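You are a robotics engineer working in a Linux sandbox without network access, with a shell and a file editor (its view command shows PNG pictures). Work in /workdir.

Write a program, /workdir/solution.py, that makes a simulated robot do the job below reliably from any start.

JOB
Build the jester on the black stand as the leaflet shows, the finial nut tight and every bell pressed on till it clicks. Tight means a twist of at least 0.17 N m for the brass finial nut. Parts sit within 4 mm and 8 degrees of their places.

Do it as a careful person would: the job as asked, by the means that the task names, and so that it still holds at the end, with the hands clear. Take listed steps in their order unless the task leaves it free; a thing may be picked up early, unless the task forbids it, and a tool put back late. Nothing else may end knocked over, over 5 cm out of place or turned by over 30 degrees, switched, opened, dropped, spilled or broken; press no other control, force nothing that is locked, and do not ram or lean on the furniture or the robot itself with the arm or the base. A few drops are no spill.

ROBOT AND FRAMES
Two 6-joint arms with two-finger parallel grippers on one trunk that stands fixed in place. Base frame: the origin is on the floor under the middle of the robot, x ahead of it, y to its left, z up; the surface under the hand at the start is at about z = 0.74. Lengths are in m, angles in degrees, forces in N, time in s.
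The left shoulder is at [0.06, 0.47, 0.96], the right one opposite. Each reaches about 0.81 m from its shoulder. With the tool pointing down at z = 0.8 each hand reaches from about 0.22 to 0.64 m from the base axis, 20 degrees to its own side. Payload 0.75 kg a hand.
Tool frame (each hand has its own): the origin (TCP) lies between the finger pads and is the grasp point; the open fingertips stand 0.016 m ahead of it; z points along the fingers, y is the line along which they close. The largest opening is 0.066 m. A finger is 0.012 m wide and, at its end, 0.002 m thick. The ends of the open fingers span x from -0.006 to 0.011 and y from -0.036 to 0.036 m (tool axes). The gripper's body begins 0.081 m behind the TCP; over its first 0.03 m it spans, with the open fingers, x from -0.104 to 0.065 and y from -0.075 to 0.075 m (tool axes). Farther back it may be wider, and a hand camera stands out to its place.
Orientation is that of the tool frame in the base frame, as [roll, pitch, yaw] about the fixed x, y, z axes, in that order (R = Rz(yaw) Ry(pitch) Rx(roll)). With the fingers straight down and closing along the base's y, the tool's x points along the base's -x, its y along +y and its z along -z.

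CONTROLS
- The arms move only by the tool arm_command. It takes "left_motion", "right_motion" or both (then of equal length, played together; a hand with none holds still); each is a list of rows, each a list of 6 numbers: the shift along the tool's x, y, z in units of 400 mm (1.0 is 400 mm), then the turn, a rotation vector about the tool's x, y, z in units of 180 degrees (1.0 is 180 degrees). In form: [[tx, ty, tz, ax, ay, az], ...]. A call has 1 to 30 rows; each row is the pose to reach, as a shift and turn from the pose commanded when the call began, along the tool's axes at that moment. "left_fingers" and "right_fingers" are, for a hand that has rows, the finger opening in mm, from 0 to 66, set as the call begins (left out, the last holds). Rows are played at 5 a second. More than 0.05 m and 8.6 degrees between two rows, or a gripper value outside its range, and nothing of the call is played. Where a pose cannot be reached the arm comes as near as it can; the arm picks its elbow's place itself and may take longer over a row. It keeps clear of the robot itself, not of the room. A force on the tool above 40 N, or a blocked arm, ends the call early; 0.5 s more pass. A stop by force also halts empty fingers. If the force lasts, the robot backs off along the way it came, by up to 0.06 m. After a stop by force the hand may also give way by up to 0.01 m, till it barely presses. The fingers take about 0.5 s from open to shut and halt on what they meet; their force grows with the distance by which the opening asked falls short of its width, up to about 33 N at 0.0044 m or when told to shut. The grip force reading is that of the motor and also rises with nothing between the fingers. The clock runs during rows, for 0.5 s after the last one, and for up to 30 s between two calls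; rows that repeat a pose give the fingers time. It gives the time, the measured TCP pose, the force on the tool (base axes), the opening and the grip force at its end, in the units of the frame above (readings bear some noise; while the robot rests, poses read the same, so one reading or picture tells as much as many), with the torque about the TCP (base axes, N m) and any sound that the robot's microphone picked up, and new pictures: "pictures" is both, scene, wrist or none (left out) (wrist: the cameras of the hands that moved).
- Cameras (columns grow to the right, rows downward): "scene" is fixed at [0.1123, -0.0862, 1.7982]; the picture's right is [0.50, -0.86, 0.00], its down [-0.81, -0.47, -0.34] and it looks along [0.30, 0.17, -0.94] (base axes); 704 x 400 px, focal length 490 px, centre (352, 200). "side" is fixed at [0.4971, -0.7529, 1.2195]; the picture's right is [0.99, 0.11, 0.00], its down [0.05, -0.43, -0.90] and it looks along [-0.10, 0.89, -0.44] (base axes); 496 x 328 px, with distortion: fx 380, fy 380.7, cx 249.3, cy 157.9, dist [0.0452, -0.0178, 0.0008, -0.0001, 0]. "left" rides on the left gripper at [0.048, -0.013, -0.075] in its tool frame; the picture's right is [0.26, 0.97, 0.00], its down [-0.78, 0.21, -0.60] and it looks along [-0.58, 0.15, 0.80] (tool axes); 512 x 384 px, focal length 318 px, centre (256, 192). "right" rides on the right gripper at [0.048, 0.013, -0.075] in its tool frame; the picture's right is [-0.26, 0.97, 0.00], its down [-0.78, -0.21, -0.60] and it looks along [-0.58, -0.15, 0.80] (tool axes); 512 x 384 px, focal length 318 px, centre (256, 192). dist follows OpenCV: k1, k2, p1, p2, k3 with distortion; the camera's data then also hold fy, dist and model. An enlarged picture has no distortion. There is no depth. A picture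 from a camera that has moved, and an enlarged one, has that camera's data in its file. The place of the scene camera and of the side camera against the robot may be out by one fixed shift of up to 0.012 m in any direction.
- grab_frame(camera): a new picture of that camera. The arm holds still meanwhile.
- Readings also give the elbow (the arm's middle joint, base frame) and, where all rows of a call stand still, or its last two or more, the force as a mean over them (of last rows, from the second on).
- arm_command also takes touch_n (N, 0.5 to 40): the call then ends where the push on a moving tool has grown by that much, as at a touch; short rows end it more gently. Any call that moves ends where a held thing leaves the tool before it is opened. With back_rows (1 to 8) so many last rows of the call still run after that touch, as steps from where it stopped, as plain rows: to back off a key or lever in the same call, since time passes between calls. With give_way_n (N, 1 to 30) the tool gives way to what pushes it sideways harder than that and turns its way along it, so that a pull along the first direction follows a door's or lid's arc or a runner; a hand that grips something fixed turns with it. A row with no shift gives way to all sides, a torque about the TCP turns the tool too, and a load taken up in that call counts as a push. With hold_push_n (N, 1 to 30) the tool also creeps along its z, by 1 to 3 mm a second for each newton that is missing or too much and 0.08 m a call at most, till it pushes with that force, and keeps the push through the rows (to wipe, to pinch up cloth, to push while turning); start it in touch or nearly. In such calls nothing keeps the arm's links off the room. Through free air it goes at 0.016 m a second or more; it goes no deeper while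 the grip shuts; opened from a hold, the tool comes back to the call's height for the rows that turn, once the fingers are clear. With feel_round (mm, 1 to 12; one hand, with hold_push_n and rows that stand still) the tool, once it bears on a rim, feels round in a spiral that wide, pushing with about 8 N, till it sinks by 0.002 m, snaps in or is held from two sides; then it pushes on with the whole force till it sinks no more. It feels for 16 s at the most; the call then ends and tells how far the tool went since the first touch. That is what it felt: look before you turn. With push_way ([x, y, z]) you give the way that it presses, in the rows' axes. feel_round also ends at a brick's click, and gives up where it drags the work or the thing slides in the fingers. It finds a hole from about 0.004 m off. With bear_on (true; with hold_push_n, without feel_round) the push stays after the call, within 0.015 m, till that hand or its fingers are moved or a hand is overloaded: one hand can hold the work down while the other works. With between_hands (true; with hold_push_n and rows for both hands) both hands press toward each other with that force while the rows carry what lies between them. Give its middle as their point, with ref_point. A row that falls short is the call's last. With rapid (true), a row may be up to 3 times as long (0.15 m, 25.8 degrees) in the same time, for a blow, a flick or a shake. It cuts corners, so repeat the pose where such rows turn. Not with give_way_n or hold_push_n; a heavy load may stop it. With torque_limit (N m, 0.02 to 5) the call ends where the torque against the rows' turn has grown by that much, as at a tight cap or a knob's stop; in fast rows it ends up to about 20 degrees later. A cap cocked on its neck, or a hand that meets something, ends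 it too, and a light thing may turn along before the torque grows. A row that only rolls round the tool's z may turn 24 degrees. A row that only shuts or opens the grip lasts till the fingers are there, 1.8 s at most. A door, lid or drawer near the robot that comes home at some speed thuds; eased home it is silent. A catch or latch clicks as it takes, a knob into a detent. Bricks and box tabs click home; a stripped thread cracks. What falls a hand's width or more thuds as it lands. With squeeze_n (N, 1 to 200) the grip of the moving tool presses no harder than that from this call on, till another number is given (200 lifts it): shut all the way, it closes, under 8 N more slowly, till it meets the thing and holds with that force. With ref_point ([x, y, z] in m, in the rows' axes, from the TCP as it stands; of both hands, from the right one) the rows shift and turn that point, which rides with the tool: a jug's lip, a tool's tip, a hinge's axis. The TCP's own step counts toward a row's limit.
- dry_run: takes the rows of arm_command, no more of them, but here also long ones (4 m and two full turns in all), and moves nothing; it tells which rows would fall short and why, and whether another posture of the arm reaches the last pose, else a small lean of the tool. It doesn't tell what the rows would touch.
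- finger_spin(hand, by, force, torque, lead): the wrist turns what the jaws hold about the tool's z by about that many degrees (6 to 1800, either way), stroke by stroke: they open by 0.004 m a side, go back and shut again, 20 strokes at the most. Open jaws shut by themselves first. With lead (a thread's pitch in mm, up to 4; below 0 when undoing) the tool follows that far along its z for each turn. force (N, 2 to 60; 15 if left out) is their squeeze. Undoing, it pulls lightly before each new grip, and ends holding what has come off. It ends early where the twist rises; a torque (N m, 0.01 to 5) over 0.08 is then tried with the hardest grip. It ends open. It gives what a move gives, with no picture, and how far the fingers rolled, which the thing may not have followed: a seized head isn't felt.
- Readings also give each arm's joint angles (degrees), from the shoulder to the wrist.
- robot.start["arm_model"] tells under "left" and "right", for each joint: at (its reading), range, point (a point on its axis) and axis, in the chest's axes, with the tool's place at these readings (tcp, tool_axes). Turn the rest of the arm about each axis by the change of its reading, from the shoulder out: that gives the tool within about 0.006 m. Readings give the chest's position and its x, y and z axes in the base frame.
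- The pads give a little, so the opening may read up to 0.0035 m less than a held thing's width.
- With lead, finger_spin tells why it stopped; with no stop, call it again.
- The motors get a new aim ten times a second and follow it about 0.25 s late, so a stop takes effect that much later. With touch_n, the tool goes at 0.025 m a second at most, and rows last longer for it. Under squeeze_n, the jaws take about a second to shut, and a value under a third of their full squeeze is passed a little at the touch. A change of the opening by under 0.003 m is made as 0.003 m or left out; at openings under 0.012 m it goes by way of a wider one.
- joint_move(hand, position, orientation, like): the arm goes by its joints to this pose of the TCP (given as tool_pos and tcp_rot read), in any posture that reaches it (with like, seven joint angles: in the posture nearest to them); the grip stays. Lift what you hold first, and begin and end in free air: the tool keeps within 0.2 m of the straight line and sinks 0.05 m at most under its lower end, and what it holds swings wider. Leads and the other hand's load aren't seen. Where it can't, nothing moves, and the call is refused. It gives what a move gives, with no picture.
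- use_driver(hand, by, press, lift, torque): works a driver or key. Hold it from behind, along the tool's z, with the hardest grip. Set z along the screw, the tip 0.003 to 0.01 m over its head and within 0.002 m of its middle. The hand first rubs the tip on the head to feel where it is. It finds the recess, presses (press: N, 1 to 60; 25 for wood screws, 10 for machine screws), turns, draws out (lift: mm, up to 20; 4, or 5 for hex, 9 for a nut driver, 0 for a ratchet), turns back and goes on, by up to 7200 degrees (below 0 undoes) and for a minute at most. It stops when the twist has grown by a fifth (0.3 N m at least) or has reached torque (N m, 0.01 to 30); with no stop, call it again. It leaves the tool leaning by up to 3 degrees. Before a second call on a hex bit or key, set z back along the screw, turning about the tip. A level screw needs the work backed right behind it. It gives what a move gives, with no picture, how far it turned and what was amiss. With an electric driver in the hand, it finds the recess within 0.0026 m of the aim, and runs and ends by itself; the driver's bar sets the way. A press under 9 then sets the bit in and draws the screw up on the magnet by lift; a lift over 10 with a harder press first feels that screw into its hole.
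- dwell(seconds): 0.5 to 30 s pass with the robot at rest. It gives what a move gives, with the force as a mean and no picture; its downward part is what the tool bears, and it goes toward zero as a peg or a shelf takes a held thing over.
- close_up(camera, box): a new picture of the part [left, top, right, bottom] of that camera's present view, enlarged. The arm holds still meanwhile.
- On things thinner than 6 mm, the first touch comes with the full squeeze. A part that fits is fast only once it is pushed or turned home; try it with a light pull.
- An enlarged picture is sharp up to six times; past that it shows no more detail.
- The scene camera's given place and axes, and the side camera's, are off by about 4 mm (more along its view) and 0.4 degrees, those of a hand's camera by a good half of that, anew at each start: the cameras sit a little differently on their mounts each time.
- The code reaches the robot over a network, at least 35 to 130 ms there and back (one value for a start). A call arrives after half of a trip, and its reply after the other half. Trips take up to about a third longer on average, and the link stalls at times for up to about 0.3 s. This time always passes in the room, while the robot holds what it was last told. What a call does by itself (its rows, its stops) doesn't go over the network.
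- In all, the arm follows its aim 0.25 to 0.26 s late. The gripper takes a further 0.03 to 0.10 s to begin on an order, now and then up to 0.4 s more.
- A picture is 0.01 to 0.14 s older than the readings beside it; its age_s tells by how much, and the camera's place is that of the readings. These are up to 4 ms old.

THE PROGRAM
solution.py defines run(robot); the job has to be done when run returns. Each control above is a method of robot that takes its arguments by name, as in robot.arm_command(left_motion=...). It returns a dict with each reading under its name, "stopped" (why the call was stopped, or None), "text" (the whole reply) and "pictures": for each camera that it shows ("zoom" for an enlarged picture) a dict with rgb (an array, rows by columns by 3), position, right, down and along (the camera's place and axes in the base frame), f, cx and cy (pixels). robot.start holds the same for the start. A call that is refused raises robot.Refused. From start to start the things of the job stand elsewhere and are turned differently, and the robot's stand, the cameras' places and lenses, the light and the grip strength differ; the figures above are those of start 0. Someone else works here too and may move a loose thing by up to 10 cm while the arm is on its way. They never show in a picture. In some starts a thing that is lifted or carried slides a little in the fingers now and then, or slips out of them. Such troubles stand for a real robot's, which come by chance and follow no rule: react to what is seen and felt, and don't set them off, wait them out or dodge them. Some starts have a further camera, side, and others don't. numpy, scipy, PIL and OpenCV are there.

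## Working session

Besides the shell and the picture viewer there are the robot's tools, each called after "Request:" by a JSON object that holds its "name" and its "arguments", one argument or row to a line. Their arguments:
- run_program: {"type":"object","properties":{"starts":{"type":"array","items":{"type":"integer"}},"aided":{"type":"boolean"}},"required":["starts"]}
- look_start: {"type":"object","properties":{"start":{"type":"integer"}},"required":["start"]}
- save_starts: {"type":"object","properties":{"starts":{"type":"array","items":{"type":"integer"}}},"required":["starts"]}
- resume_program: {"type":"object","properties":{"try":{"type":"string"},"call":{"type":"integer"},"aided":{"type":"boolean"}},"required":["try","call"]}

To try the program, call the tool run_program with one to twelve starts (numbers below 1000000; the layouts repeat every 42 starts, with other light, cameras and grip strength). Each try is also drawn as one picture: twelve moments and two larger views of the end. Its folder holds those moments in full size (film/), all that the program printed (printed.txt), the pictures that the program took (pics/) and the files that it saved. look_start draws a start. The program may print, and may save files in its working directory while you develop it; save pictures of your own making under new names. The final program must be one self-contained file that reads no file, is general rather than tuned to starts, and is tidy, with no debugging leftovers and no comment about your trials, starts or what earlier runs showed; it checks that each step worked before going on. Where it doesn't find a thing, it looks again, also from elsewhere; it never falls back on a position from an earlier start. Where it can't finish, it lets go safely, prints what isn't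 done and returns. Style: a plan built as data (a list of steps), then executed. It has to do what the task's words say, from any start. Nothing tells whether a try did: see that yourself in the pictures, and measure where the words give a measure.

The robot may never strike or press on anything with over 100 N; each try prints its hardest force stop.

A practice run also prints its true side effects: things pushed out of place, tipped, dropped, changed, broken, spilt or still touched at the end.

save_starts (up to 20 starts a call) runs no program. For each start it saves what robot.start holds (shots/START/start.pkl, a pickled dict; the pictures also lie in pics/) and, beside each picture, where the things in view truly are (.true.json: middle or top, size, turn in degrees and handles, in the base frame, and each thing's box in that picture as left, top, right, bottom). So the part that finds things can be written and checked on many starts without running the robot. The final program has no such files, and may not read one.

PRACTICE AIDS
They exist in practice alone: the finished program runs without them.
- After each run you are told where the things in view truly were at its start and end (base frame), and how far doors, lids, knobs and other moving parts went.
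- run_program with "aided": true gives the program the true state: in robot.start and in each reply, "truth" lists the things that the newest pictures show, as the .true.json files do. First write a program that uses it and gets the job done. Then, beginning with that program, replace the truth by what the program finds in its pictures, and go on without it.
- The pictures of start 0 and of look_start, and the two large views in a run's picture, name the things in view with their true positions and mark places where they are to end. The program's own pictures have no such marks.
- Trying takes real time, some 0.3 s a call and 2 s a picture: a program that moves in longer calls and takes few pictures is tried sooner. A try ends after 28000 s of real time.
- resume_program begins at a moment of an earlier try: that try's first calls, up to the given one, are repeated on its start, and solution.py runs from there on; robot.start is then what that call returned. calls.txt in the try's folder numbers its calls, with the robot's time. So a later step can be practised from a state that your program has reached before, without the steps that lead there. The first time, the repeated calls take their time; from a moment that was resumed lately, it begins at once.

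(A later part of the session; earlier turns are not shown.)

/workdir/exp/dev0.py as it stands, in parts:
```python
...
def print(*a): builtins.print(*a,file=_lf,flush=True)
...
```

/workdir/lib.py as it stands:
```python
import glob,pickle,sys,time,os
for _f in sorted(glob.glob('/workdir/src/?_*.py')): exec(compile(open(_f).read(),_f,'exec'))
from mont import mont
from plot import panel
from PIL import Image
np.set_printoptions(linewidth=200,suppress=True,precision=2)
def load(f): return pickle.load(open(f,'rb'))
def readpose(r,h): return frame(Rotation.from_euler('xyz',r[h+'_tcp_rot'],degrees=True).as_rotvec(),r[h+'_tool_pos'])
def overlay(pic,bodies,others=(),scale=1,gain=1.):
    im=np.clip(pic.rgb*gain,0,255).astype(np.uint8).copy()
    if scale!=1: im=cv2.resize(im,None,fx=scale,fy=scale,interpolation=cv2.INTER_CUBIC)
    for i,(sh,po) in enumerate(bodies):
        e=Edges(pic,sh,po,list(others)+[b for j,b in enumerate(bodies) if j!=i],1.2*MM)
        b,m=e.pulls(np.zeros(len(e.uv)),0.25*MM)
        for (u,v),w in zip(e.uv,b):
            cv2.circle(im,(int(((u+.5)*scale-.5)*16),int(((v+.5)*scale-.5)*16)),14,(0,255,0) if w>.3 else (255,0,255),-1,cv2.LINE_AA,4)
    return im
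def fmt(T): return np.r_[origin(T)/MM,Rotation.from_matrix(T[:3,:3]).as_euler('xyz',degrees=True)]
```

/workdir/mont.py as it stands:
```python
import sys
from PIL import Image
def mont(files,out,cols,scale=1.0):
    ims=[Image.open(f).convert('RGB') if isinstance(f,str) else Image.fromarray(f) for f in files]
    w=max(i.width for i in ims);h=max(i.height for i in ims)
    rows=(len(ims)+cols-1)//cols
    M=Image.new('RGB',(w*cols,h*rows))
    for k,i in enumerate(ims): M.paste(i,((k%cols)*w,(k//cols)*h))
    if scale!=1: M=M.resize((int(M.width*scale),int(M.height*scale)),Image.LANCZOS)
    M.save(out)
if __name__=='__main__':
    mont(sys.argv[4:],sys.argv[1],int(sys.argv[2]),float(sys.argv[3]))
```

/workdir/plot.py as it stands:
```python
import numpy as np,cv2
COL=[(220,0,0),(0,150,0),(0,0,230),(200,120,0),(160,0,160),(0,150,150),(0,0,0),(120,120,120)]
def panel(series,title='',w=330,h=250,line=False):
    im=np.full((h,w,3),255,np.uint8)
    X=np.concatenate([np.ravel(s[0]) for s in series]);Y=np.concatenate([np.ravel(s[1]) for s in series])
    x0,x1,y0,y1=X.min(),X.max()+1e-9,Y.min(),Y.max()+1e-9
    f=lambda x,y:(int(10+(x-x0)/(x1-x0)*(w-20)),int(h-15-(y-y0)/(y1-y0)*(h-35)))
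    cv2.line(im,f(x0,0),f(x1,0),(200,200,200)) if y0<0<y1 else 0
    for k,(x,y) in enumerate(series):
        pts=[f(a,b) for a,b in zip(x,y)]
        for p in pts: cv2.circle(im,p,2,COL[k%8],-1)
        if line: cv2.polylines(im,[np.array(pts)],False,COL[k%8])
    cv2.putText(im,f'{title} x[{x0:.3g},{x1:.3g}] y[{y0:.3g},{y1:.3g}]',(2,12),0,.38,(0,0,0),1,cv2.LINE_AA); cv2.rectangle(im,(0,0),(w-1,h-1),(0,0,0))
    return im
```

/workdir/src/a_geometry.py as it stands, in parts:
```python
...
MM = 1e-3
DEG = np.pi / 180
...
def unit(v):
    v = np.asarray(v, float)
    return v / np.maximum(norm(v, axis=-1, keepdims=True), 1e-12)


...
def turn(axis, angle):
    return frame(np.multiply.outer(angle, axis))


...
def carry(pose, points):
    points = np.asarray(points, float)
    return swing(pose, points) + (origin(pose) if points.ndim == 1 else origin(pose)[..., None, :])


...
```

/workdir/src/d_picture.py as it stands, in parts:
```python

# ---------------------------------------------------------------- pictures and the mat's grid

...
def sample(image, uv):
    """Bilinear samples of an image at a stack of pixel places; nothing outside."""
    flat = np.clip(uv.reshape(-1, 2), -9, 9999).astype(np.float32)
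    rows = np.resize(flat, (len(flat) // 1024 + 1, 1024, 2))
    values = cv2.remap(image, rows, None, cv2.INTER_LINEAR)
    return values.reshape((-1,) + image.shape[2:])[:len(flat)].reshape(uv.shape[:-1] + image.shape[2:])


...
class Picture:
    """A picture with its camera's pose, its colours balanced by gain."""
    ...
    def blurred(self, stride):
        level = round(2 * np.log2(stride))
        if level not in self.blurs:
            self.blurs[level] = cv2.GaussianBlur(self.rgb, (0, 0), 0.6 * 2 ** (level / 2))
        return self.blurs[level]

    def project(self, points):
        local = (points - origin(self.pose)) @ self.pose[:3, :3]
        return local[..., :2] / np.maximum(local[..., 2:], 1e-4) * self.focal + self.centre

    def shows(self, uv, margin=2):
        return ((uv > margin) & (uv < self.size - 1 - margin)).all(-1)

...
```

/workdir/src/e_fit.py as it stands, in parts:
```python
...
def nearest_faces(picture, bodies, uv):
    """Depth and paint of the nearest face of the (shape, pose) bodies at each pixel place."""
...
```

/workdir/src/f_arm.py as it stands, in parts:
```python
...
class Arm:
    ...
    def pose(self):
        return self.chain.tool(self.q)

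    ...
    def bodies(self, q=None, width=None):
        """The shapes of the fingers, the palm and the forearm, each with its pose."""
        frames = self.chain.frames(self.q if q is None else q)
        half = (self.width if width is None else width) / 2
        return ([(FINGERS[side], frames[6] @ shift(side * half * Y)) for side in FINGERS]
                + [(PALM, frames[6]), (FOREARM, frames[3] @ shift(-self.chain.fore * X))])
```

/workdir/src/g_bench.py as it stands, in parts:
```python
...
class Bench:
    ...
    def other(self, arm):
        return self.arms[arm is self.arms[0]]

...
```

Request:
{"name": "run_program", "arguments": {
  "starts": [0,1,2,4,7,9,10,12,14,16,17,19],
  "aided": true
}}

```text
start 0: the program ran to its end; ended at 105 s after 53 calls; force stops 0; side effects: none; picture: runs/017_start0/film.png
truly, at the start (base frame, m): black jester stand middle [0.47, 0.14, 0.827], turned -45.0 degrees; purple ruff middle [0.542, 0.363, 0.757], turned -160.0 degrees; yellow frill middle [0.427, 0.505, 0.755], turned -90.0 degrees; masked jester head middle [0.375, 0.409, 0.777], turned 92.0 degrees; harlequin crown middle [0.38, 0.275, 0.76], turned -70.0 degrees; red horn middle [0.549, -0.268, 0.748], turned 179.0 degrees; green horn middle [0.539, -0.138, 0.796], turned 0.0 degrees; red horn middle [0.601, -0.224, 0.756], turned 68.0 degrees; green horn middle [0.627, -0.192, 0.754], turned -122.0 degrees; brass finial nut middle [0.328, 0.519, 0.762], turned 119.0 degrees; silver bell middle [0.34, 0.16, 0.76], turned -56.0 degrees; gold bell middle [0.34, -0.013, 0.759], turned 38.0 degrees; silver bell middle [0.303, 0.113, 0.76], turned 35.0 degrees; gold bell middle [0.404, -0.241, 0.759], turned 13.0 degrees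; silver bell middle [0.303, -0.203, 0.76], turned 14.0 degrees; gold bell middle [0.305, 0.212, 0.759], turned -162.0 degrees
truly, at the end (base frame, m): black jester stand middle [0.47, 0.14, 0.827], turned -45.0 degrees; purple ruff middle [0.542, 0.363, 0.757], turned -160.0 degrees; yellow frill middle [0.427, 0.505, 0.755], turned -90.0 degrees; masked jester head middle [0.375, 0.409, 0.777], turned 92.0 degrees; harlequin crown middle [0.38, 0.275, 0.76], turned -70.0 degrees; red horn middle [0.549, -0.268, 0.748], turned 179.0 degrees; green horn middle [0.539, -0.138, 0.796], turned 0.0 degrees; red horn middle [0.601, -0.224, 0.756], turned 68.0 degrees; green horn middle [0.627, -0.192, 0.754], turned -122.0 degrees; brass finial nut middle [0.328, 0.519, 0.762], turned 119.0 degrees; silver bell middle [0.34, 0.16, 0.76], turned -56.0 degrees; gold bell middle [0.34, -0.013, 0.759], turned 38.0 degrees; silver bell middle [0.303, 0.113, 0.76], turned 35.0 degrees; gold bell middle [0.404, -0.241, 0.759], turned 13.0 degrees; silver bell middle [0.303, -0.203, 0.76], turned 14.0 degrees; gold bell middle [0.305, 0.212, 0.759], turned -162.0 degrees

start 1: the program ran to its end; ended at 103 s after 53 calls; force stops 0; side effects: none; picture: runs/017_start1/film.png
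truly, at the start (base frame, m): black jester stand middle [0.499, -0.028, 0.827], turned -167.0 degrees; purple ruff middle [0.548, 0.216, 0.757], turned 84.0 degrees; yellow frill middle [0.437, 0.401, 0.754], turned 81.0 degrees; masked jester head middle [0.323, 0.238, 0.777], turned 26.0 degrees; harlequin crown middle [0.38, 0.125, 0.76], turned -70.0 degrees; red horn middle [0.502, -0.1, 0.766], turned 149.0 degrees; green horn middle [0.631, -0.18, 0.761], turned 168.0 degrees; red horn middle [0.632, -0.136, 0.754], turned 102.0 degrees; green horn middle [0.663, -0.386, 0.747], turned 32.0 degrees; brass finial nut middle [0.312, 0.16, 0.762], turned -29.0 degrees; silver bell middle [0.335, 0.025, 0.76], turned 13.0 degrees; gold bell middle [0.399, -0.138, 0.759], turned -133.0 degrees; silver bell middle [0.326, -0.335, 0.76], turned -171.0 degrees; gold bell middle [0.321, -0.226, 0.759], turned 180.0 degrees; silver bell middle [0.446, -0.235, 0.76], turned -3.0 degrees; gold bell middle [0.468, -0.435, 0.748], turned -83.0 degrees
truly, at the end (base frame, m): black jester stand middle [0.499, -0.028, 0.827], turned -167.0 degrees; purple ruff middle [0.548, 0.216, 0.757], turned 84.0 degrees; yellow frill middle [0.437, 0.401, 0.754], turned 81.0 degrees; masked jester head middle [0.323, 0.238, 0.777], turned 26.0 degrees; harlequin crown middle [0.38, 0.125, 0.76], turned -70.0 degrees; red horn middle [0.502, -0.1, 0.766], turned 149.0 degrees; green horn middle [0.631, -0.18, 0.761], turned 168.0 degrees; red horn middle [0.632, -0.136, 0.754], turned 102.0 degrees; green horn middle [0.663, -0.386, 0.747], turned 32.0 degrees; brass finial nut middle [0.312, 0.16, 0.762], turned -29.0 degrees; silver bell middle [0.335, 0.025, 0.76], turned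 13.0 degrees; gold bell middle [0.399, -0.138, 0.759], turned -133.0 degrees; silver bell middle [0.326, -0.335, 0.76], turned -171.0 degrees; gold bell middle [0.321, -0.226, 0.759], turned 180.0 degrees; silver bell middle [0.446, -0.235, 0.76], turned -3.0 degrees; gold bell middle [0.468, -0.435, 0.748], turned -83.0 degrees

start 2: the program ran to its end; ended at 107 s after 53 calls; force stops 0; side effects: none; picture: runs/017_start2/film.png
truly, at the start (base frame, m): black jester stand middle [0.52, 0.079, 0.827], turned -45.0 degrees; purple ruff middle [0.555, 0.302, 0.757], turned 171.0 degrees; yellow frill middle [0.484, 0.481, 0.755], turned -55.0 degrees; masked jester head middle [0.422, 0.353, 0.777], turned -178.0 degrees; harlequin crown middle [0.431, 0.215, 0.76], turned -70.0 degrees; red horn middle [0.668, -0.056, 0.754], turned 141.0 degrees; green horn middle [0.694, -0.179, 0.751], turned 82.0 degrees; red horn middle [0.66, -0.105, 0.756], turned 42.0 degrees; green horn middle [0.565, -0.415, 0.747], turned -121.0 degrees; brass finial nut middle [0.337, 0.491, 0.757], turned 28.0 degrees; silver bell middle [0.361, 0.051, 0.76], turned 48.0 degrees; gold bell middle [0.462, -0.298, 0.759], turned 2.0 degrees; silver bell middle [0.405, -0.1, 0.76], turned 52.0 degrees; gold bell middle [0.404, -0.282, 0.759], turned 112.0 degrees; silver bell middle [0.47, -0.054, 0.76], turned 141.0 degrees; gold bell middle [0.365, -0.254, 0.759], turned -80.0 degrees
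truly, at the end (base frame, m): black jester stand middle [0.52, 0.079, 0.827], turned -45.0 degrees; purple ruff middle [0.555, 0.302, 0.757], turned 171.0 degrees; yellow frill middle [0.484, 0.481, 0.755], turned -55.0 degrees; masked jester head middle [0.422, 0.353, 0.777], turned -178.0 degrees; harlequin crown middle [0.431, 0.215, 0.76], turned -70.0 degrees; red horn middle [0.668, -0.056, 0.754], turned 141.0 degrees; green horn middle [0.694, -0.179, 0.751], turned 82.0 degrees; red horn middle [0.66, -0.105, 0.756], turned 42.0 degrees; green horn middle [0.565, -0.415, 0.747], turned -121.0 degrees; brass finial nut middle [0.337, 0.491, 0.757], turned 28.0 degrees; silver bell middle [0.361, 0.051, 0.76], turned 48.0 degrees; gold bell middle [0.462, -0.298, 0.759], turned 2.0 degrees; silver bell middle [0.405, -0.1, 0.76], turned 52.0 degrees; gold bell middle [0.404, -0.282, 0.759], turned 112.0 degrees; silver bell middle [0.47, -0.054, 0.76], turned 141.0 degrees; gold bell middle [0.365, -0.254, 0.759], turned -80.0 degrees

start 4: the program ran to its end; ended at 105 s after 53 calls; force stops 0; side effects: none; picture: runs/017_start4/film.png
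truly, at the start (base frame, m): black jester stand middle [0.41, -0.09, 0.827], turned 170.0 degrees; purple ruff middle [0.562, 0.233, 0.757], turned -180.0 degrees; yellow frill middle [0.427, 0.271, 0.755], turned -80.0 degrees; masked jester head middle [0.32, 0.192, 0.777], turned 75.0 degrees; harlequin crown middle [0.336, 0.073, 0.76], turned -150.0 degrees; red horn middle [0.585, -0.313, 0.756], turned 154.0 degrees; green horn middle [0.522, -0.343, 0.796], turned 0.0 degrees; red horn middle [0.568, -0.037, 0.756], turned 143.0 degrees; green horn middle [0.58, -0.364, 0.756], turned -12.0 degrees; brass finial nut middle [0.481, 0.127, 0.762], turned -133.0 degrees; silver bell middle [0.324, -0.458, 0.76], turned -81.0 degrees; gold bell middle [0.438, -0.458, 0.759], turned -74.0 degrees; silver bell middle [0.422, -0.286, 0.76], turned -145.0 degrees; gold bell middle [0.283, -0.26, 0.759], turned 27.0 degrees; silver bell middle [0.299, -0.117, 0.76], turned -126.0 degrees; gold bell middle [0.356, -0.345, 0.759], turned -6.0 degrees
truly, at the end (base frame, m): black jester stand middle [0.41, -0.09, 0.827], turned 170.0 degrees; purple ruff middle [0.562, 0.233, 0.757], turned -180.0 degrees; yellow frill middle [0.427, 0.271, 0.755], turned -80.0 degrees; masked jester head middle [0.32, 0.192, 0.777], turned 75.0 degrees; harlequin crown middle [0.336, 0.073, 0.76], turned -150.0 degrees; red horn middle [0.585, -0.313, 0.756], turned 154.0 degrees; green horn middle [0.522, -0.343, 0.796], turned 0.0 degrees; red horn middle [0.568, -0.037, 0.756], turned 143.0 degrees; green horn middle [0.58, -0.364, 0.756], turned -12.0 degrees; brass finial nut middle [0.481, 0.127, 0.762], turned -133.0 degrees; silver bell middle [0.324, -0.458, 0.76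], turned -81.0 degrees; gold bell middle [0.438, -0.458, 0.759], turned -74.0 degrees; silver bell middle [0.422, -0.286, 0.76], turned -145.0 degrees; gold bell middle [0.283, -0.26, 0.759], turned 27.0 degrees; silver bell middle [0.299, -0.117, 0.76], turned -126.0 degrees; gold bell middle [0.356, -0.345, 0.759], turned -6.0 degrees

start 7: the program ran to its end; ended at 101 s after 53 calls; force stops 0; side effects: none; picture: runs/017_start7/film.png
truly, at the start (base frame, m): black jester stand middle [0.456, 0.098, 0.827], turned -46.0 degrees; purple ruff middle [0.506, 0.313, 0.757], turned -46.0 degrees; yellow frill middle [0.426, 0.488, 0.755], turned -81.0 degrees; masked jester head middle [0.359, 0.325, 0.777], turned -46.0 degrees; harlequin crown middle [0.368, 0.234, 0.76], turned -71.0 degrees; red horn middle [0.522, -0.068, 0.796], turned -1.0 degrees; green horn middle [0.576, -0.039, 0.756], turned -52.0 degrees; red horn middle [0.592, 0.028, 0.753], turned 68.0 degrees; green horn middle [0.573, -0.163, 0.756], turned -48.0 degrees; brass finial nut middle [0.332, 0.491, 0.762], turned 100.0 degrees; silver bell middle [0.496, -0.357, 0.749], turned 91.0 degrees; gold bell middle [0.416, -0.217, 0.759], turned -69.0 degrees; silver bell middle [0.308, -0.072, 0.76], turned 3.0 degrees; gold bell middle [0.337, -0.023, 0.759], turned -89.0 degrees; silver bell middle [0.298, -0.153, 0.76], turned 83.0 degrees; gold bell middle [0.313, 0.063, 0.759], turned 103.0 degrees
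truly, at the end (base frame, m): black jester stand middle [0.456, 0.098, 0.827], turned -46.0 degrees; purple ruff middle [0.506, 0.313, 0.757], turned -46.0 degrees; yellow frill middle [0.426, 0.488, 0.755], turned -81.0 degrees; masked jester head middle [0.359, 0.325, 0.777], turned -46.0 degrees; harlequin crown middle [0.368, 0.234, 0.76], turned -71.0 degrees; red horn middle [0.522, -0.068, 0.796], turned -1.0 degrees; green horn middle [0.576, -0.039, 0.756], turned -52.0 degrees; red horn middle [0.592, 0.028, 0.753], turned 68.0 degrees; green horn middle [0.573, -0.163, 0.756], turned -48.0 degrees; brass finial nut middle [0.332, 0.491, 0.762], turned 100.0 degrees; gold bell middle [0.416, -0.217, 0.759], turned -69.0 degrees; silver bell middle [0.308, -0.072, 0.76], turned 3.0 degrees; gold bell middle [0.337, -0.023, 0.759], turned -89.0 degrees; silver bell middle [0.298, -0.153, 0.76], turned 83.0 degrees; gold bell middle [0.313, 0.063, 0.759], turned 103.0 degrees; silver bell middle [0.409, -0.268, 0.76], turned 137.0 degrees

start 9: the program ran to its end; ended at 103 s after 53 calls; force stops 0; side effects: none; picture: runs/017_start9/film.png
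truly, at the start (base frame, m): black jester stand middle [0.487, 0.063, 0.827], turned 172.0 degrees; purple ruff middle [0.513, 0.222, 0.757], turned 4.0 degrees; yellow frill middle [0.467, 0.474, 0.755], turned -111.0 degrees; masked jester head middle [0.329, 0.31, 0.777], turned 67.0 degrees; harlequin crown middle [0.313, 0.164, 0.76], turned 162.0 degrees; red horn middle [0.585, -0.167, 0.756], turned -60.0 degrees; green horn middle [0.581, -0.095, 0.756], turned -48.0 degrees; red horn middle [0.497, -0.373, 0.747], turned -151.0 degrees; green horn middle [0.582, -0.276, 0.756], turned 130.0 degrees; brass finial nut middle [0.365, 0.47, 0.762], turned -90.0 degrees; silver bell middle [0.294, -0.139, 0.76], turned -47.0 degrees; gold bell middle [0.298, -0.256, 0.759], turned 33.0 degrees; silver bell middle [0.285, -0.056, 0.76], turned 9.0 degrees; gold bell middle [0.354, -0.217, 0.759], turned 54.0 degrees; silver bell middle [0.422, -0.149, 0.76], turned -127.0 degrees; gold bell middle [0.324, -0.322, 0.759], turned -57.0 degrees
truly, at the end (base frame, m): black jester stand middle [0.487, 0.063, 0.827], turned 172.0 degrees; purple ruff middle [0.513, 0.222, 0.757], turned 4.0 degrees; yellow frill middle [0.467, 0.474, 0.755], turned -111.0 degrees; masked jester head middle [0.329, 0.31, 0.777], turned 67.0 degrees; harlequin crown middle [0.313, 0.164, 0.76], turned 162.0 degrees; red horn middle [0.585, -0.167, 0.756], turned -60.0 degrees; green horn middle [0.581, -0.095, 0.756], turned -48.0 degrees; red horn middle [0.497, -0.373, 0.747], turned -151.0 degrees; green horn middle [0.582, -0.276, 0.756], turned 130.0 degrees; brass finial nut middle [0.365, 0.47, 0.762], turned -90.0 degrees; silver bell middle [0.294, -0.139, 0.76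], turned -47.0 degrees; gold bell middle [0.298, -0.256, 0.759], turned 33.0 degrees; silver bell middle [0.285, -0.056, 0.76], turned 9.0 degrees; gold bell middle [0.354, -0.217, 0.759], turned 54.0 degrees; silver bell middle [0.422, -0.149, 0.76], turned -127.0 degrees; gold bell middle [0.324, -0.322, 0.759], turned -57.0 degrees

start 10: the program ran to its end; ended at 104 s after 53 calls; force stops 0; side effects: none; picture: runs/017_start10/film.png
truly, at the start (base frame, m): black jester stand middle [0.417, 0.116, 0.827], turned -86.0 degrees; purple ruff middle [0.578, 0.433, 0.757], turned 95.0 degrees; yellow frill middle [0.441, 0.466, 0.755], turned -81.0 degrees; masked jester head middle [0.32, 0.403, 0.777], turned 89.0 degrees; harlequin crown middle [0.439, 0.345, 0.76], turned -174.0 degrees; red horn middle [0.563, 0.008, 0.756], turned -156.0 degrees; green horn middle [0.637, -0.154, 0.748], turned 64.0 degrees; red horn middle [0.599, -0.111, 0.756], turned -22.0 degrees; green horn middle [0.573, -0.302, 0.748], turned 28.0 degrees; brass finial nut middle [0.32, 0.302, 0.762], turned 81.0 degrees; silver bell middle [0.298, 0.079, 0.76], turned 163.0 degrees; gold bell middle [0.35, -0.008, 0.759], turned 24.0 degrees; silver bell middle [0.32, -0.081, 0.76], turned 90.0 degrees; gold bell middle [0.298, -0.26, 0.759], turned -147.0 degrees; silver bell middle [0.421, -0.084, 0.76], turned -14.0 degrees; gold bell middle [0.31, -0.201, 0.759], turned 56.0 degrees
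truly, at the end (base frame, m): black jester stand middle [0.417, 0.116, 0.827], turned -86.0 degrees; purple ruff middle [0.578, 0.433, 0.757], turned 95.0 degrees; yellow frill middle [0.441, 0.466, 0.755], turned -81.0 degrees; masked jester head middle [0.32, 0.403, 0.777], turned 89.0 degrees; harlequin crown middle [0.439, 0.345, 0.76], turned -174.0 degrees; red horn middle [0.563, 0.008, 0.756], turned -156.0 degrees; green horn middle [0.637, -0.154, 0.748], turned 64.0 degrees; red horn middle [0.599, -0.111, 0.756], turned -22.0 degrees; green horn middle [0.573, -0.302, 0.748], turned 28.0 degrees; brass finial nut middle [0.32, 0.302, 0.762], turned 81.0 degrees; silver bell middle [0.298, 0.079, 0.76], turned 163.0 degrees; gold bell middle [0.35, -0.008, 0.759], turned 24.0 degrees; silver bell middle [0.32, -0.081, 0.76], turned 90.0 degrees; gold bell middle [0.298, -0.26, 0.759], turned -147.0 degrees; silver bell middle [0.421, -0.084, 0.76], turned -14.0 degrees; gold bell middle [0.31, -0.201, 0.759], turned 56.0 degrees

start 12: the program ran to its end; ended at 101 s after 53 calls; force stops 0; side effects: none; picture: runs/017_start12/film.png
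truly, at the start (base frame, m): black jester stand middle [0.46, 0.092, 0.827], turned -47.0 degrees; purple ruff middle [0.524, 0.279, 0.757], turned 170.0 degrees; yellow frill middle [0.433, 0.505, 0.754], turned 117.0 degrees; masked jester head middle [0.366, 0.319, 0.777], turned -47.0 degrees; harlequin crown middle [0.374, 0.229, 0.76], turned -72.0 degrees; red horn middle [0.589, -0.149, 0.756], turned 167.0 degrees; green horn middle [0.612, -0.308, 0.747], turned -39.0 degrees; red horn middle [0.583, -0.036, 0.756], turned 153.0 degrees; green horn middle [0.542, -0.266, 0.772], turned 77.0 degrees; brass finial nut middle [0.328, 0.494, 0.762], turned -170.0 degrees; silver bell middle [0.294, 0.092, 0.76], turned 38.0 degrees; gold bell middle [0.296, -0.095, 0.759], turned 168.0 degrees; silver bell middle [0.427, -0.171, 0.76], turned 62.0 degrees; gold bell middle [0.412, -0.075, 0.759], turned -89.0 degrees; silver bell middle [0.332, -0.018, 0.76], turned 56.0 degrees; gold bell middle [0.294, -0.213, 0.759], turned -47.0 degrees
truly, at the end (base frame, m): black jester stand middle [0.46, 0.092, 0.827], turned -47.0 degrees; purple ruff middle [0.524, 0.279, 0.757], turned 170.0 degrees; yellow frill middle [0.433, 0.505, 0.754], turned 117.0 degrees; masked jester head middle [0.366, 0.319, 0.777], turned -47.0 degrees; harlequin crown middle [0.374, 0.229, 0.76], turned -72.0 degrees; red horn middle [0.589, -0.149, 0.756], turned 167.0 degrees; green horn middle [0.612, -0.308, 0.747], turned -39.0 degrees; red horn middle [0.583, -0.036, 0.756], turned 153.0 degrees; green horn middle [0.542, -0.266, 0.772], turned 77.0 degrees; brass finial nut middle [0.328, 0.494, 0.762], turned -170.0 degrees; silver bell middle [0.294, 0.092, 0.76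], turned 38.0 degrees; gold bell middle [0.296, -0.095, 0.759], turned 168.0 degrees; silver bell middle [0.427, -0.171, 0.76], turned 62.0 degrees; gold bell middle [0.412, -0.075, 0.759], turned -89.0 degrees; silver bell middle [0.332, -0.018, 0.76], turned 56.0 degrees; gold bell middle [0.294, -0.213, 0.759], turned -47.0 degrees

start 14: the program ran to its end; ended at 101 s after 53 calls; force stops 0; side effects: none; picture: runs/017_start14/film.png
truly, at the start (base frame, m): black jester stand middle [0.461, 0.044, 0.827], turned 23.0 degrees; purple ruff middle [0.52, 0.243, 0.757], turned 116.0 degrees; yellow frill middle [0.422, 0.47, 0.755], turned -45.0 degrees; masked jester head middle [0.37, 0.267, 0.777], turned -152.0 degrees; harlequin crown middle [0.308, 0.103, 0.76], turned -67.0 degrees; red horn middle [0.592, -0.123, 0.756], turned 8.0 degrees; green horn middle [0.546, -0.323, 0.756], turned -97.0 degrees; red horn middle [0.602, -0.26, 0.751], turned 25.0 degrees; green horn middle [0.546, -0.224, 0.777], turned -163.0 degrees; brass finial nut middle [0.355, 0.379, 0.762], turned 3.0 degrees; silver bell middle [0.318, -0.197, 0.76], turned 142.0 degrees; gold bell middle [0.39, -0.285, 0.759], turned -47.0 degrees; silver bell middle [0.325, -0.301, 0.76], turned -56.0 degrees; gold bell middle [0.359, -0.207, 0.759], turned 39.0 degrees; silver bell middle [0.348, -0.245, 0.76], turned -148.0 degrees; gold bell middle [0.311, -0.039, 0.759], turned 35.0 degrees
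truly, at the end (base frame, m): black jester stand middle [0.461, 0.044, 0.827], turned 23.0 degrees; purple ruff middle [0.52, 0.243, 0.757], turned 116.0 degrees; yellow frill middle [0.422, 0.47, 0.755], turned -45.0 degrees; masked jester head middle [0.37, 0.267, 0.777], turned -152.0 degrees; harlequin crown middle [0.308, 0.103, 0.76], turned -67.0 degrees; red horn middle [0.592, -0.123, 0.756], turned 8.0 degrees; green horn middle [0.546, -0.323, 0.756], turned -97.0 degrees; red horn middle [0.602, -0.26, 0.751], turned 25.0 degrees; green horn middle [0.546, -0.224, 0.777], turned -163.0 degrees; brass finial nut middle [0.355, 0.379, 0.762], turned 3.0 degrees; silver bell middle [0.318, -0.197, 0.76], turned 142.0 degrees; gold bell middle [0.39, -0.285, 0.759], turned -47.0 degrees; silver bell middle [0.325, -0.301, 0.76], turned -56.0 degrees; gold bell middle [0.359, -0.207, 0.759], turned 39.0 degrees; silver bell middle [0.348, -0.245, 0.76], turned -148.0 degrees; gold bell middle [0.311, -0.039, 0.759], turned 35.0 degrees

start 16: the program ran to its end; ended at 105 s after 53 calls; force stops 0; side effects: none; picture: runs/017_start16/film.png
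truly, at the start (base frame, m): black jester stand middle [0.462, 0.189, 0.827], turned -44.0 degrees; purple ruff middle [0.504, 0.405, 0.757], turned -44.0 degrees; yellow frill middle [0.46, 0.555, 0.755], turned 84.0 degrees; masked jester head middle [0.357, 0.411, 0.777], turned -44.0 degrees; harlequin crown middle [0.311, 0.249, 0.76], turned 14.0 degrees; red horn middle [0.575, 0.058, 0.756], turned -151.0 degrees; green horn middle [0.591, -0.164, 0.756], turned 117.0 degrees; red horn middle [0.576, -0.052, 0.757], turned 150.0 degrees; green horn middle [0.581, -0.23, 0.748], turned -14.0 degrees; brass finial nut middle [0.289, 0.399, 0.762], turned 18.0 degrees; silver bell middle [0.316, 0.157, 0.76], turned 64.0 degrees; gold bell middle [0.293, 0.104, 0.759], turned 31.0 degrees; silver bell middle [0.305, -0.054, 0.76], turned 180.0 degrees; gold bell middle [0.47, -0.251, 0.748], turned 118.0 degrees; silver bell middle [0.31, -0.166, 0.76], turned 45.0 degrees; gold bell middle [0.319, -0.264, 0.748], turned 23.0 degrees
truly, at the end (base frame, m): black jester stand middle [0.462, 0.189, 0.827], turned -44.0 degrees; purple ruff middle [0.504, 0.405, 0.757], turned -44.0 degrees; yellow frill middle [0.46, 0.555, 0.755], turned 84.0 degrees; masked jester head middle [0.357, 0.411, 0.777], turned -44.0 degrees; harlequin crown middle [0.311, 0.249, 0.76], turned 14.0 degrees; red horn middle [0.575, 0.058, 0.756], turned -151.0 degrees; green horn middle [0.591, -0.164, 0.756], turned 117.0 degrees; red horn middle [0.576, -0.052, 0.757], turned 150.0 degrees; green horn middle [0.581, -0.23, 0.748], turned -14.0 degrees; brass finial nut middle [0.289, 0.399, 0.762], turned 18.0 degrees; silver bell middle [0.316, 0.157, 0.76], turned 64.0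 degrees; gold bell middle [0.293, 0.104, 0.759], turned 31.0 degrees; silver bell middle [0.305, -0.054, 0.76], turned 180.0 degrees; gold bell middle [0.47, -0.251, 0.748], turned 118.0 degrees; silver bell middle [0.31, -0.166, 0.76], turned 45.0 degrees; gold bell middle [0.319, -0.264, 0.748], turned 23.0 degrees

start 17: the program ran to its end; ended at 106 s after 53 calls; force stops 0; side effects: none; picture: runs/017_start17/film.png
truly, at the start (base frame, m): black jester stand middle [0.513, 0.042, 0.827], turned -45.0 degrees; purple ruff middle [0.559, 0.257, 0.757], turned -45.0 degrees; yellow frill middle [0.481, 0.376, 0.755], turned -80.0 degrees; masked jester head middle [0.357, 0.269, 0.777], turned -57.0 degrees; harlequin crown middle [0.373, 0.385, 0.76], turned -150.0 degrees; red horn middle [0.59, -0.083, 0.756], turned -133.0 degrees; green horn middle [0.562, -0.382, 0.748], turned -161.0 degrees; red horn middle [0.666, -0.234, 0.753], turned 138.0 degrees; green horn middle [0.619, -0.273, 0.771], turned -167.0 degrees; brass finial nut middle [0.439, 0.274, 0.762], turned -155.0 degrees; silver bell middle [0.347, -0.063, 0.76], turned 145.0 degrees; gold bell middle [0.341, -0.01, 0.759], turned 65.0 degrees; silver bell middle [0.479, -0.418, 0.749], turned 16.0 degrees; gold bell middle [0.414, -0.095, 0.759], turned -49.0 degrees; silver bell middle [0.429, -0.236, 0.76], turned -94.0 degrees; gold bell middle [0.368, -0.124, 0.759], turned -65.0 degrees
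truly, at the end (base frame, m): black jester stand middle [0.513, 0.042, 0.827], turned -45.0 degrees; purple ruff middle [0.559, 0.257, 0.757], turned -45.0 degrees; yellow frill middle [0.481, 0.376, 0.755], turned -80.0 degrees; masked jester head middle [0.357, 0.269, 0.777], turned -57.0 degrees; harlequin crown middle [0.373, 0.385, 0.76], turned -150.0 degrees; red horn middle [0.59, -0.083, 0.756], turned -133.0 degrees; green horn middle [0.562, -0.382, 0.748], turned -161.0 degrees; red horn middle [0.666, -0.234, 0.753], turned 138.0 degrees; green horn middle [0.619, -0.273, 0.771], turned -167.0 degrees; brass finial nut middle [0.439, 0.274, 0.762], turned -155.0 degrees; silver bell middle [0.347, -0.063, 0.76], turned 145.0 degrees; gold bell middle [0.341, -0.01, 0.759], turned 65.0 degrees; silver bell middle [0.479, -0.418, 0.749], turned 16.0 degrees; gold bell middle [0.414, -0.095, 0.759], turned -49.0 degrees; silver bell middle [0.429, -0.236, 0.76], turned -94.0 degrees; gold bell middle [0.368, -0.124, 0.759], turned -65.0 degrees

start 19: the program crashed; ended at 54 s after 28 calls; force stops 0; side effects: none; picture: runs/017_start19/film.png
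truly, at the start (base frame, m): black jester stand middle [0.431, 0.095, 0.827], turned 175.0 degrees; purple ruff middle [0.563, 0.298, 0.757], turned -17.0 degrees; yellow frill middle [0.42, 0.496, 0.755], turned -96.0 degrees; masked jester head middle [0.416, 0.333, 0.777], turned -148.0 degrees; harlequin crown middle [0.32, 0.216, 0.76], turned 0.0 degrees; red horn middle [0.562, 0.149, 0.756], turned 155.0 degrees; green horn middle [0.576, -0.258, 0.756], turned -52.0 degrees; red horn middle [0.54, 0.079, 0.756], turned 0.0 degrees; green horn middle [0.621, -0.065, 0.758], turned 146.0 degrees; brass finial nut middle [0.333, 0.475, 0.762], turned -38.0 degrees; silver bell middle [0.404, -0.019, 0.76], turned -151.0 degrees; gold bell middle [0.444, -0.286, 0.759], turned -141.0 degrees; silver bell middle [0.389, -0.294, 0.76], turned -109.0 degrees; gold bell middle [0.483, -0.012, 0.759], turned -18.0 degrees; silver bell middle [0.383, -0.255, 0.76], turned 136.0 degrees; gold bell middle [0.351, -0.321, 0.75], turned 65.0 degrees
truly, at the end (base frame, m): black jester stand middle [0.431, 0.095, 0.827], turned 175.0 degrees; purple ruff middle [0.563, 0.298, 0.757], turned -17.0 degrees; yellow frill middle [0.42, 0.496, 0.755], turned -96.0 degrees; masked jester head middle [0.416, 0.333, 0.777], turned -148.0 degrees; harlequin crown middle [0.32, 0.216, 0.76], turned 0.0 degrees; red horn middle [0.562, 0.149, 0.756], turned 155.0 degrees; green horn middle [0.576, -0.258, 0.756], turned -52.0 degrees; red horn middle [0.54, 0.079, 0.756], turned 0.0 degrees; green horn middle [0.621, -0.065, 0.758], turned 146.0 degrees; brass finial nut middle [0.333, 0.475, 0.762], turned -38.0 degrees; silver bell middle [0.404, -0.019, 0.76], turned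 -151.0 degrees; gold bell middle [0.444, -0.286, 0.759], turned -141.0 degrees; silver bell middle [0.389, -0.294, 0.76], turned -109.0 degrees; gold bell middle [0.483, -0.012, 0.759], turned -18.0 degrees; silver bell middle [0.383, -0.255, 0.76], turned 136.0 degrees; gold bell middle [0.351, -0.321, 0.75], turned 65.0 degrees
Traceback (most recent call last):
  File "solution.py", line 1246, in run
    print(a.gain,ch.calibrate(a.sightings)); B.park(a)
                 ~~~~~~~~~~~~^^^^^^^^^^^^^
  File "solution.py", line 458, in calibrate
    q, seen, covariances = map(np.array, zip(*sightings))
    ^^^^^^^^^^^^^^^^^^^^
ValueError: not enough values to unpack (expected 3, got 0)
```

```bash
cd /workdir; for d in runs/017*; do echo $d; grep -v '^left\|^right' $d/log.txt; done; cat runs/017_start0/log.txt
```

```text
runs/017_start0
[461.13 127.98 749.     0.     0.    -0.5 ] 0.6783538662781771
[0.94 0.95 0.93] [0.8  3.19 2.   2.12 0.54 0.4 ]
[1.26 1.26 1.25] [1.21 2.08 3.27 1.   0.29 5.42]
CHECKPOINT 53 survey
runs/017_start1
[464. -16. 749.   0.   0.   0.] 0.6337338193292795
[1.14 1.29 1.41] [0.3  1.45 0.78 1.32 0.37 0.31]
[1.02 1.12 1.21] [2.91 4.04 1.11 1.21 0.41 1.58]
CHECKPOINT 53 survey
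runs/017_start10
[453.2  136.05 749.     0.     0.    -0.5 ] 0.6408915587955285
[1.05 1.1  1.06] [0.57 0.92 1.25 0.41 0.32 0.66]
[1.08 1.09 1.08] [1.42 4.95 8.17 1.28 0.38 3.03]
CHECKPOINT 53 survey
runs/017_start12
[454.36  84.14 749.     0.     0.    -1.5 ] 0.6680629213116516
[1.14 1.13 1.1 ] [0.39 0.93 0.04 0.72 0.48 0.67]
[1.29 1.35 1.35] [1.41 4.62 2.59 5.2  0.28 3.93]
CHECKPOINT 53 survey
runs/017_start14
[438.15  76.56 749.     0.     0.    -1.5 ] 0.6574071674804988
[0.97 1.03 1.01] [1.92 0.37 0.63 1.44 0.84 0.98]
[1.12 1.18 1.2 ] [0.3  1.98 2.21 0.9  0.24 1.08]
CHECKPOINT 53 survey
runs/017_start16
[444.93 179.79 749.     0.     0.     1.  ] 0.615895973450648
[1.19 1.22 1.18] [1.54 0.51 0.26 1.8  0.42 1.45]
[1.14 1.22 1.22] [2.1  1.58 8.73 0.35 1.37 4.84]
CHECKPOINT 53 survey
runs/017_start17
[511.6   48.47 749.     0.     0.     0.5 ] 0.6630524077145139
[1.09 1.1  1.07] [0.22 0.32 0.57 0.72 0.44 0.37]
[1.16 1.23 1.22] [ 0.5   2.04  1.83 10.18  0.23  9.61]
CHECKPOINT 53 survey
runs/017_start19
[-13.43 814.05 749.     0.     0.     8.  ] 0.8606810421273263
runs/017_start2
[512.  72. 749.   0.   0.   0.] 0.5963849372927031
[1.19 1.26 1.26] [0.98 1.31 0.46 2.45 0.58 0.82]
[1.11 1.22 1.28] [2.23 2.66 2.29 2.97 1.31 7.17]
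CHECKPOINT 53 survey
runs/017_start4
[447.53 -55.91 749.     0.     0.    -0.5 ] 0.6328600655096431
[0.9  0.95 0.93] [1.29 0.6  1.02 1.6  0.35 0.3 ]
[0.79 0.84 0.85] [1.2  3.22 0.87 0.58 0.4  0.5 ]
CHECKPOINT 53 survey
runs/017_start7
[441.82 100.3  749.     0.     0.    -1.  ] 0.6826592346907439
[0.91 0.96 0.94] [0.31 1.4  0.46 0.51 0.25 0.06]
[0.94 1.02 1.03] [1.63 3.47 2.22 0.39 0.41 0.5 ]
CHECKPOINT 53 survey
runs/017_start9
[446.8   72.45 749.     0.     0.    -2.  ] 0.5739653871844481
[1.   1.04 1.  ] [3.68 1.19 0.63 3.35 1.6  1.85]
[1.12 1.19 1.16] [ 0.18  4.13  6.01 10.24  1.48  0.93]
CHECKPOINT 53 survey
[461.13 127.98 749.     0.     0.    -0.5 ] 0.6783538662781771
left [-17.36  27.39  68.24  -5.7  108.71   1.4 ] 1
left [-16.31   6.18  99.89  26.8   90.79  59.48] 2
left [-21.21   4.   104.39  37.31  59.51 122.04] 3
left [-22.52   8.77  96.73 -29.32  77.18 -59.44] 4
left [  -3.06   -6.34  116.56  -19.32   39.93 -135.22] 5
left [-45.45  39.19  44.28  11.79 108.8   38.06] 6
[0.94 0.95 0.93] [0.8  3.19 2.   2.12 0.54 0.4 ]
right [ 51.88  42.51  37.78   6.97 107.09  -0.75] 1
right [28.56 42.68 44.81 31.14 82.14 69.38] 2
right [ 29.52  13.37  92.07  14.75  43.92 141.45] 3
right [ 52.33  22.71  76.38 -27.56  96.41 -64.68] 4
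right [  63.26   29.53   67.53  -33.43   67.72 -132.3 ] 5
right [ 27.59  38.9   44.86 -11.87 108.63 -37.53] 6
[1.26 1.26 1.25] [1.21 2.08 3.27 1.   0.29 5.42]
CHECKPOINT 53 survey
```

```bash
cd /workdir && cat >> lib.py <<'E'
def sub(f,a,b):
    s=open(f).read(); assert a in s,(f,a); open(f,'w').write(s.replace(a,b))
class Dummy: pass
def ck(f):
    robot=Dummy()
    class U(pickle.Unpickler):
        def persistent_load(s,k): return robot if k=='robot' else globals()[k]
    obj,robot.start,robot.n=U(open(glob.glob(f)[0],'rb')).load(); return obj
def survey_data(n):
    B,out,ds=ck(f'/workdir/runs/017_start{n}/ck_*'); pics=[]
    for side,q,q2,d in out:
        a=B.arms[side=='right']; a.q=q; B.other(a).q=q2
        p=Picture(d,a.pose@a.chain.lens,a.gain); p.hands=a.bodies()[:2]+B.other(a).bodies(); pics.append(p)
    return B,pics
STARTS=[0,1,2,4,7,9,10,12,14,16,17]
E
cat > ed.py <<'E'
def sub(f,a,b):
    import glob
    f=glob.glob(f'/workdir/src/{f}_*.py')[0] if len(f)==1 else f
    s=open(f).read(); assert s.count(a)==1,(f,a,s.count(a)); open(f,'w').write(s.replace(a,b))
E
python3 - <<'E'
from lib import *
B,pics=survey_data(12)
mont([np.clip(p.rgb,0,255).astype(np.uint8) for p in pics],'v/a.png',4,.72)
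E
```

```text
(no output)
```

View /workdir/v/a.png

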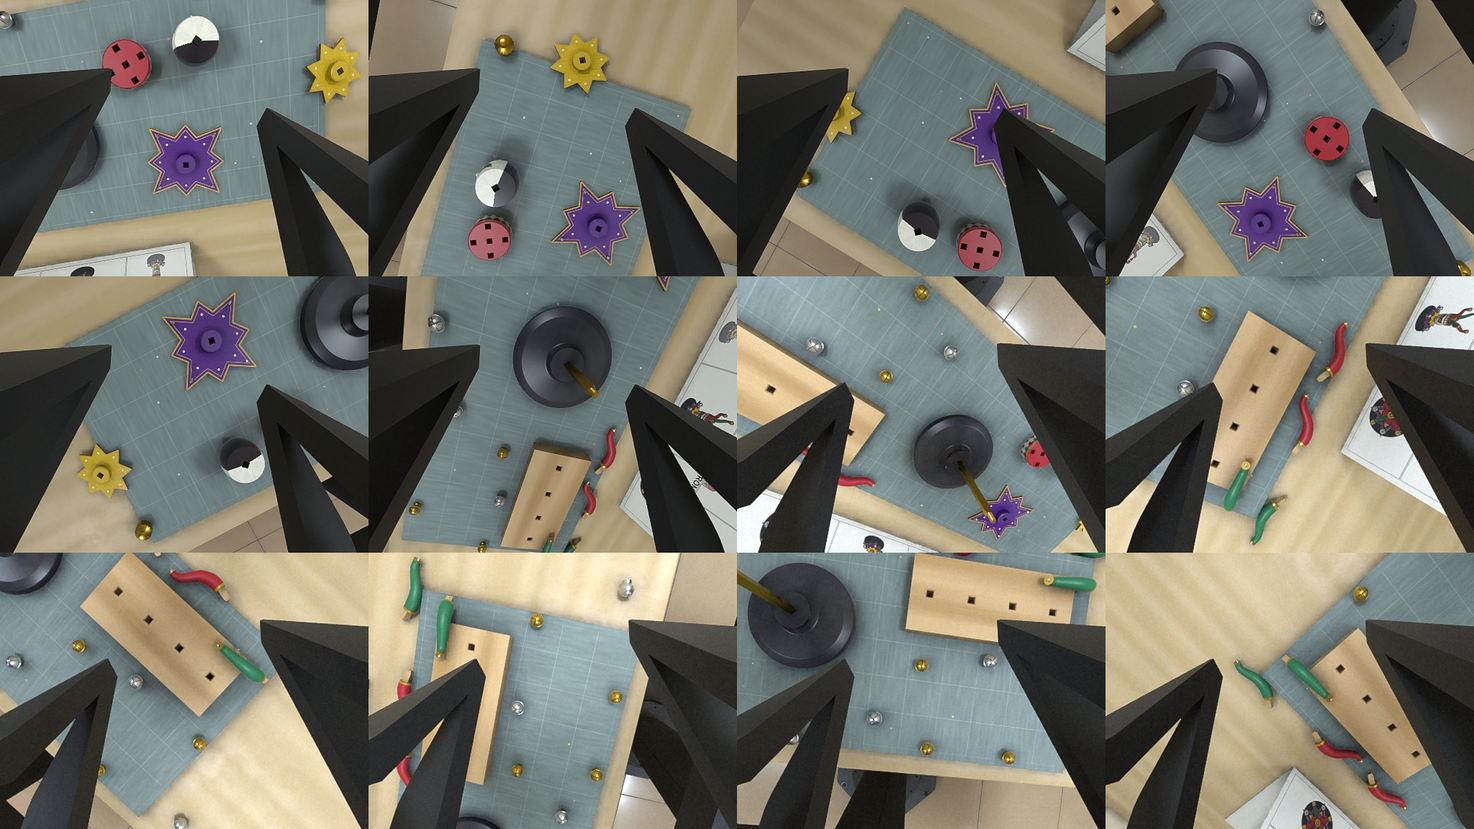

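```bash
cd /workdir && python3 - <<'E'
from ed import sub
sub('b','''        self.skin = thinned(low[strip] + v[:, None] * (high - low)[strip], grain)


def thinned(points, grain):
    return points[np.unique(np.round(points / grain) @ [1, 1e3, 1e6], return_index=True)[1]]
''','''        skin = low[strip] + v[:, None] * (high - low)[strip]
        kept = sparse(skin, grain)
        self.skin, self.skin_faces = skin[kept], face[strip[kept]]


def sparse(points, grain):
    """The numbers of some of the points, about a grain apart."""
    return np.unique(np.round(points / grain) @ [1, 1e3, 1e6], return_index=True)[1]


def thinned(points, grain):
    return points[sparse(points, grain)]
''')
sub('d',"np.arange(0.1, 0.85, cell), np.arange(-0.8, 0.9, cell)","np.arange(0.15, 0.85, cell), np.arange(-0.8, 0.8, cell)")
sub('d',"cv2.boxFilter(plan, -1, inner, normalize=False)","box_sum(plan, inner)")
sub('d',"cv2.boxFilter(plan, -1, outer, normalize=False)","box_sum(plan, outer)")
sub('d',"def find_mat(",'''def box_sum(image, size):
    return cv2.boxFilter(image, -1, size, normalize=False, borderType=cv2.BORDER_CONSTANT)


def find_mat(''')
E
python3 - <<'E'
from lib import *
from scipy.optimize import minimize
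# rack and leaflet dimensions by edge strength
def edge_score(p,a,b):
    t=np.linspace(0.03,.97,60)[:,None]; P=a+t*(b-a); uv=p.project(P); n=unit((uv[-1]-uv[0])[::-1]*[1,-1]); im=p.blurred(1.5)
    ok=p.shows(uv,4)&~np.isfinite(nearest_faces(p,p.hands,uv)[0])
    return (np.minimum(norm(sample(im,uv+n)-sample(im,uv-n),axis=1),60)*ok).sum()
for n in (12,9,2):
    B,pics=survey_data(n); pics=pics[5:]
    def f(v):
        x0,x1,y0,y1,h,yaw=v; c=carry(B.mat@turn(Z,yaw*.2*DEG),np.array([[x0,y0,h],[x1,y0,h],[x1,y1,h],[x0,y1,h]])*MM)
        return -sum(edge_score(p,c[i],c[i-1]) for p in pics for i in range(4))
    v=np.array([20,120,-367,-147,30,0.])
    for it in range(3):
        for k in range(6):
            ds=np.arange(-8,8.1,1)/(1+2*it); v[k]+=ds[np.argmin([f(v+d*np.eye(6)[k]) for d in ds])]
    print(n,v)
s=load('shots/2/start.pkl')
mont([cv2.resize(s['pictures']['scene']['rgb'],None,fx=1.1,fy=1.1),cv2.resize(s['pictures']['side']['rgb'],None,fx=1.5,fy=1.5)],'v/a.png',2)
E
```

```text
12 [  13.67  113.67 -359.67 -140.47   23.93    1.2 ]
9 [  13.93  113.93 -359.67 -140.67   24.33    1.  ]
2 [  14.13  113.73 -359.67 -140.67   24.47    1.  ]
```

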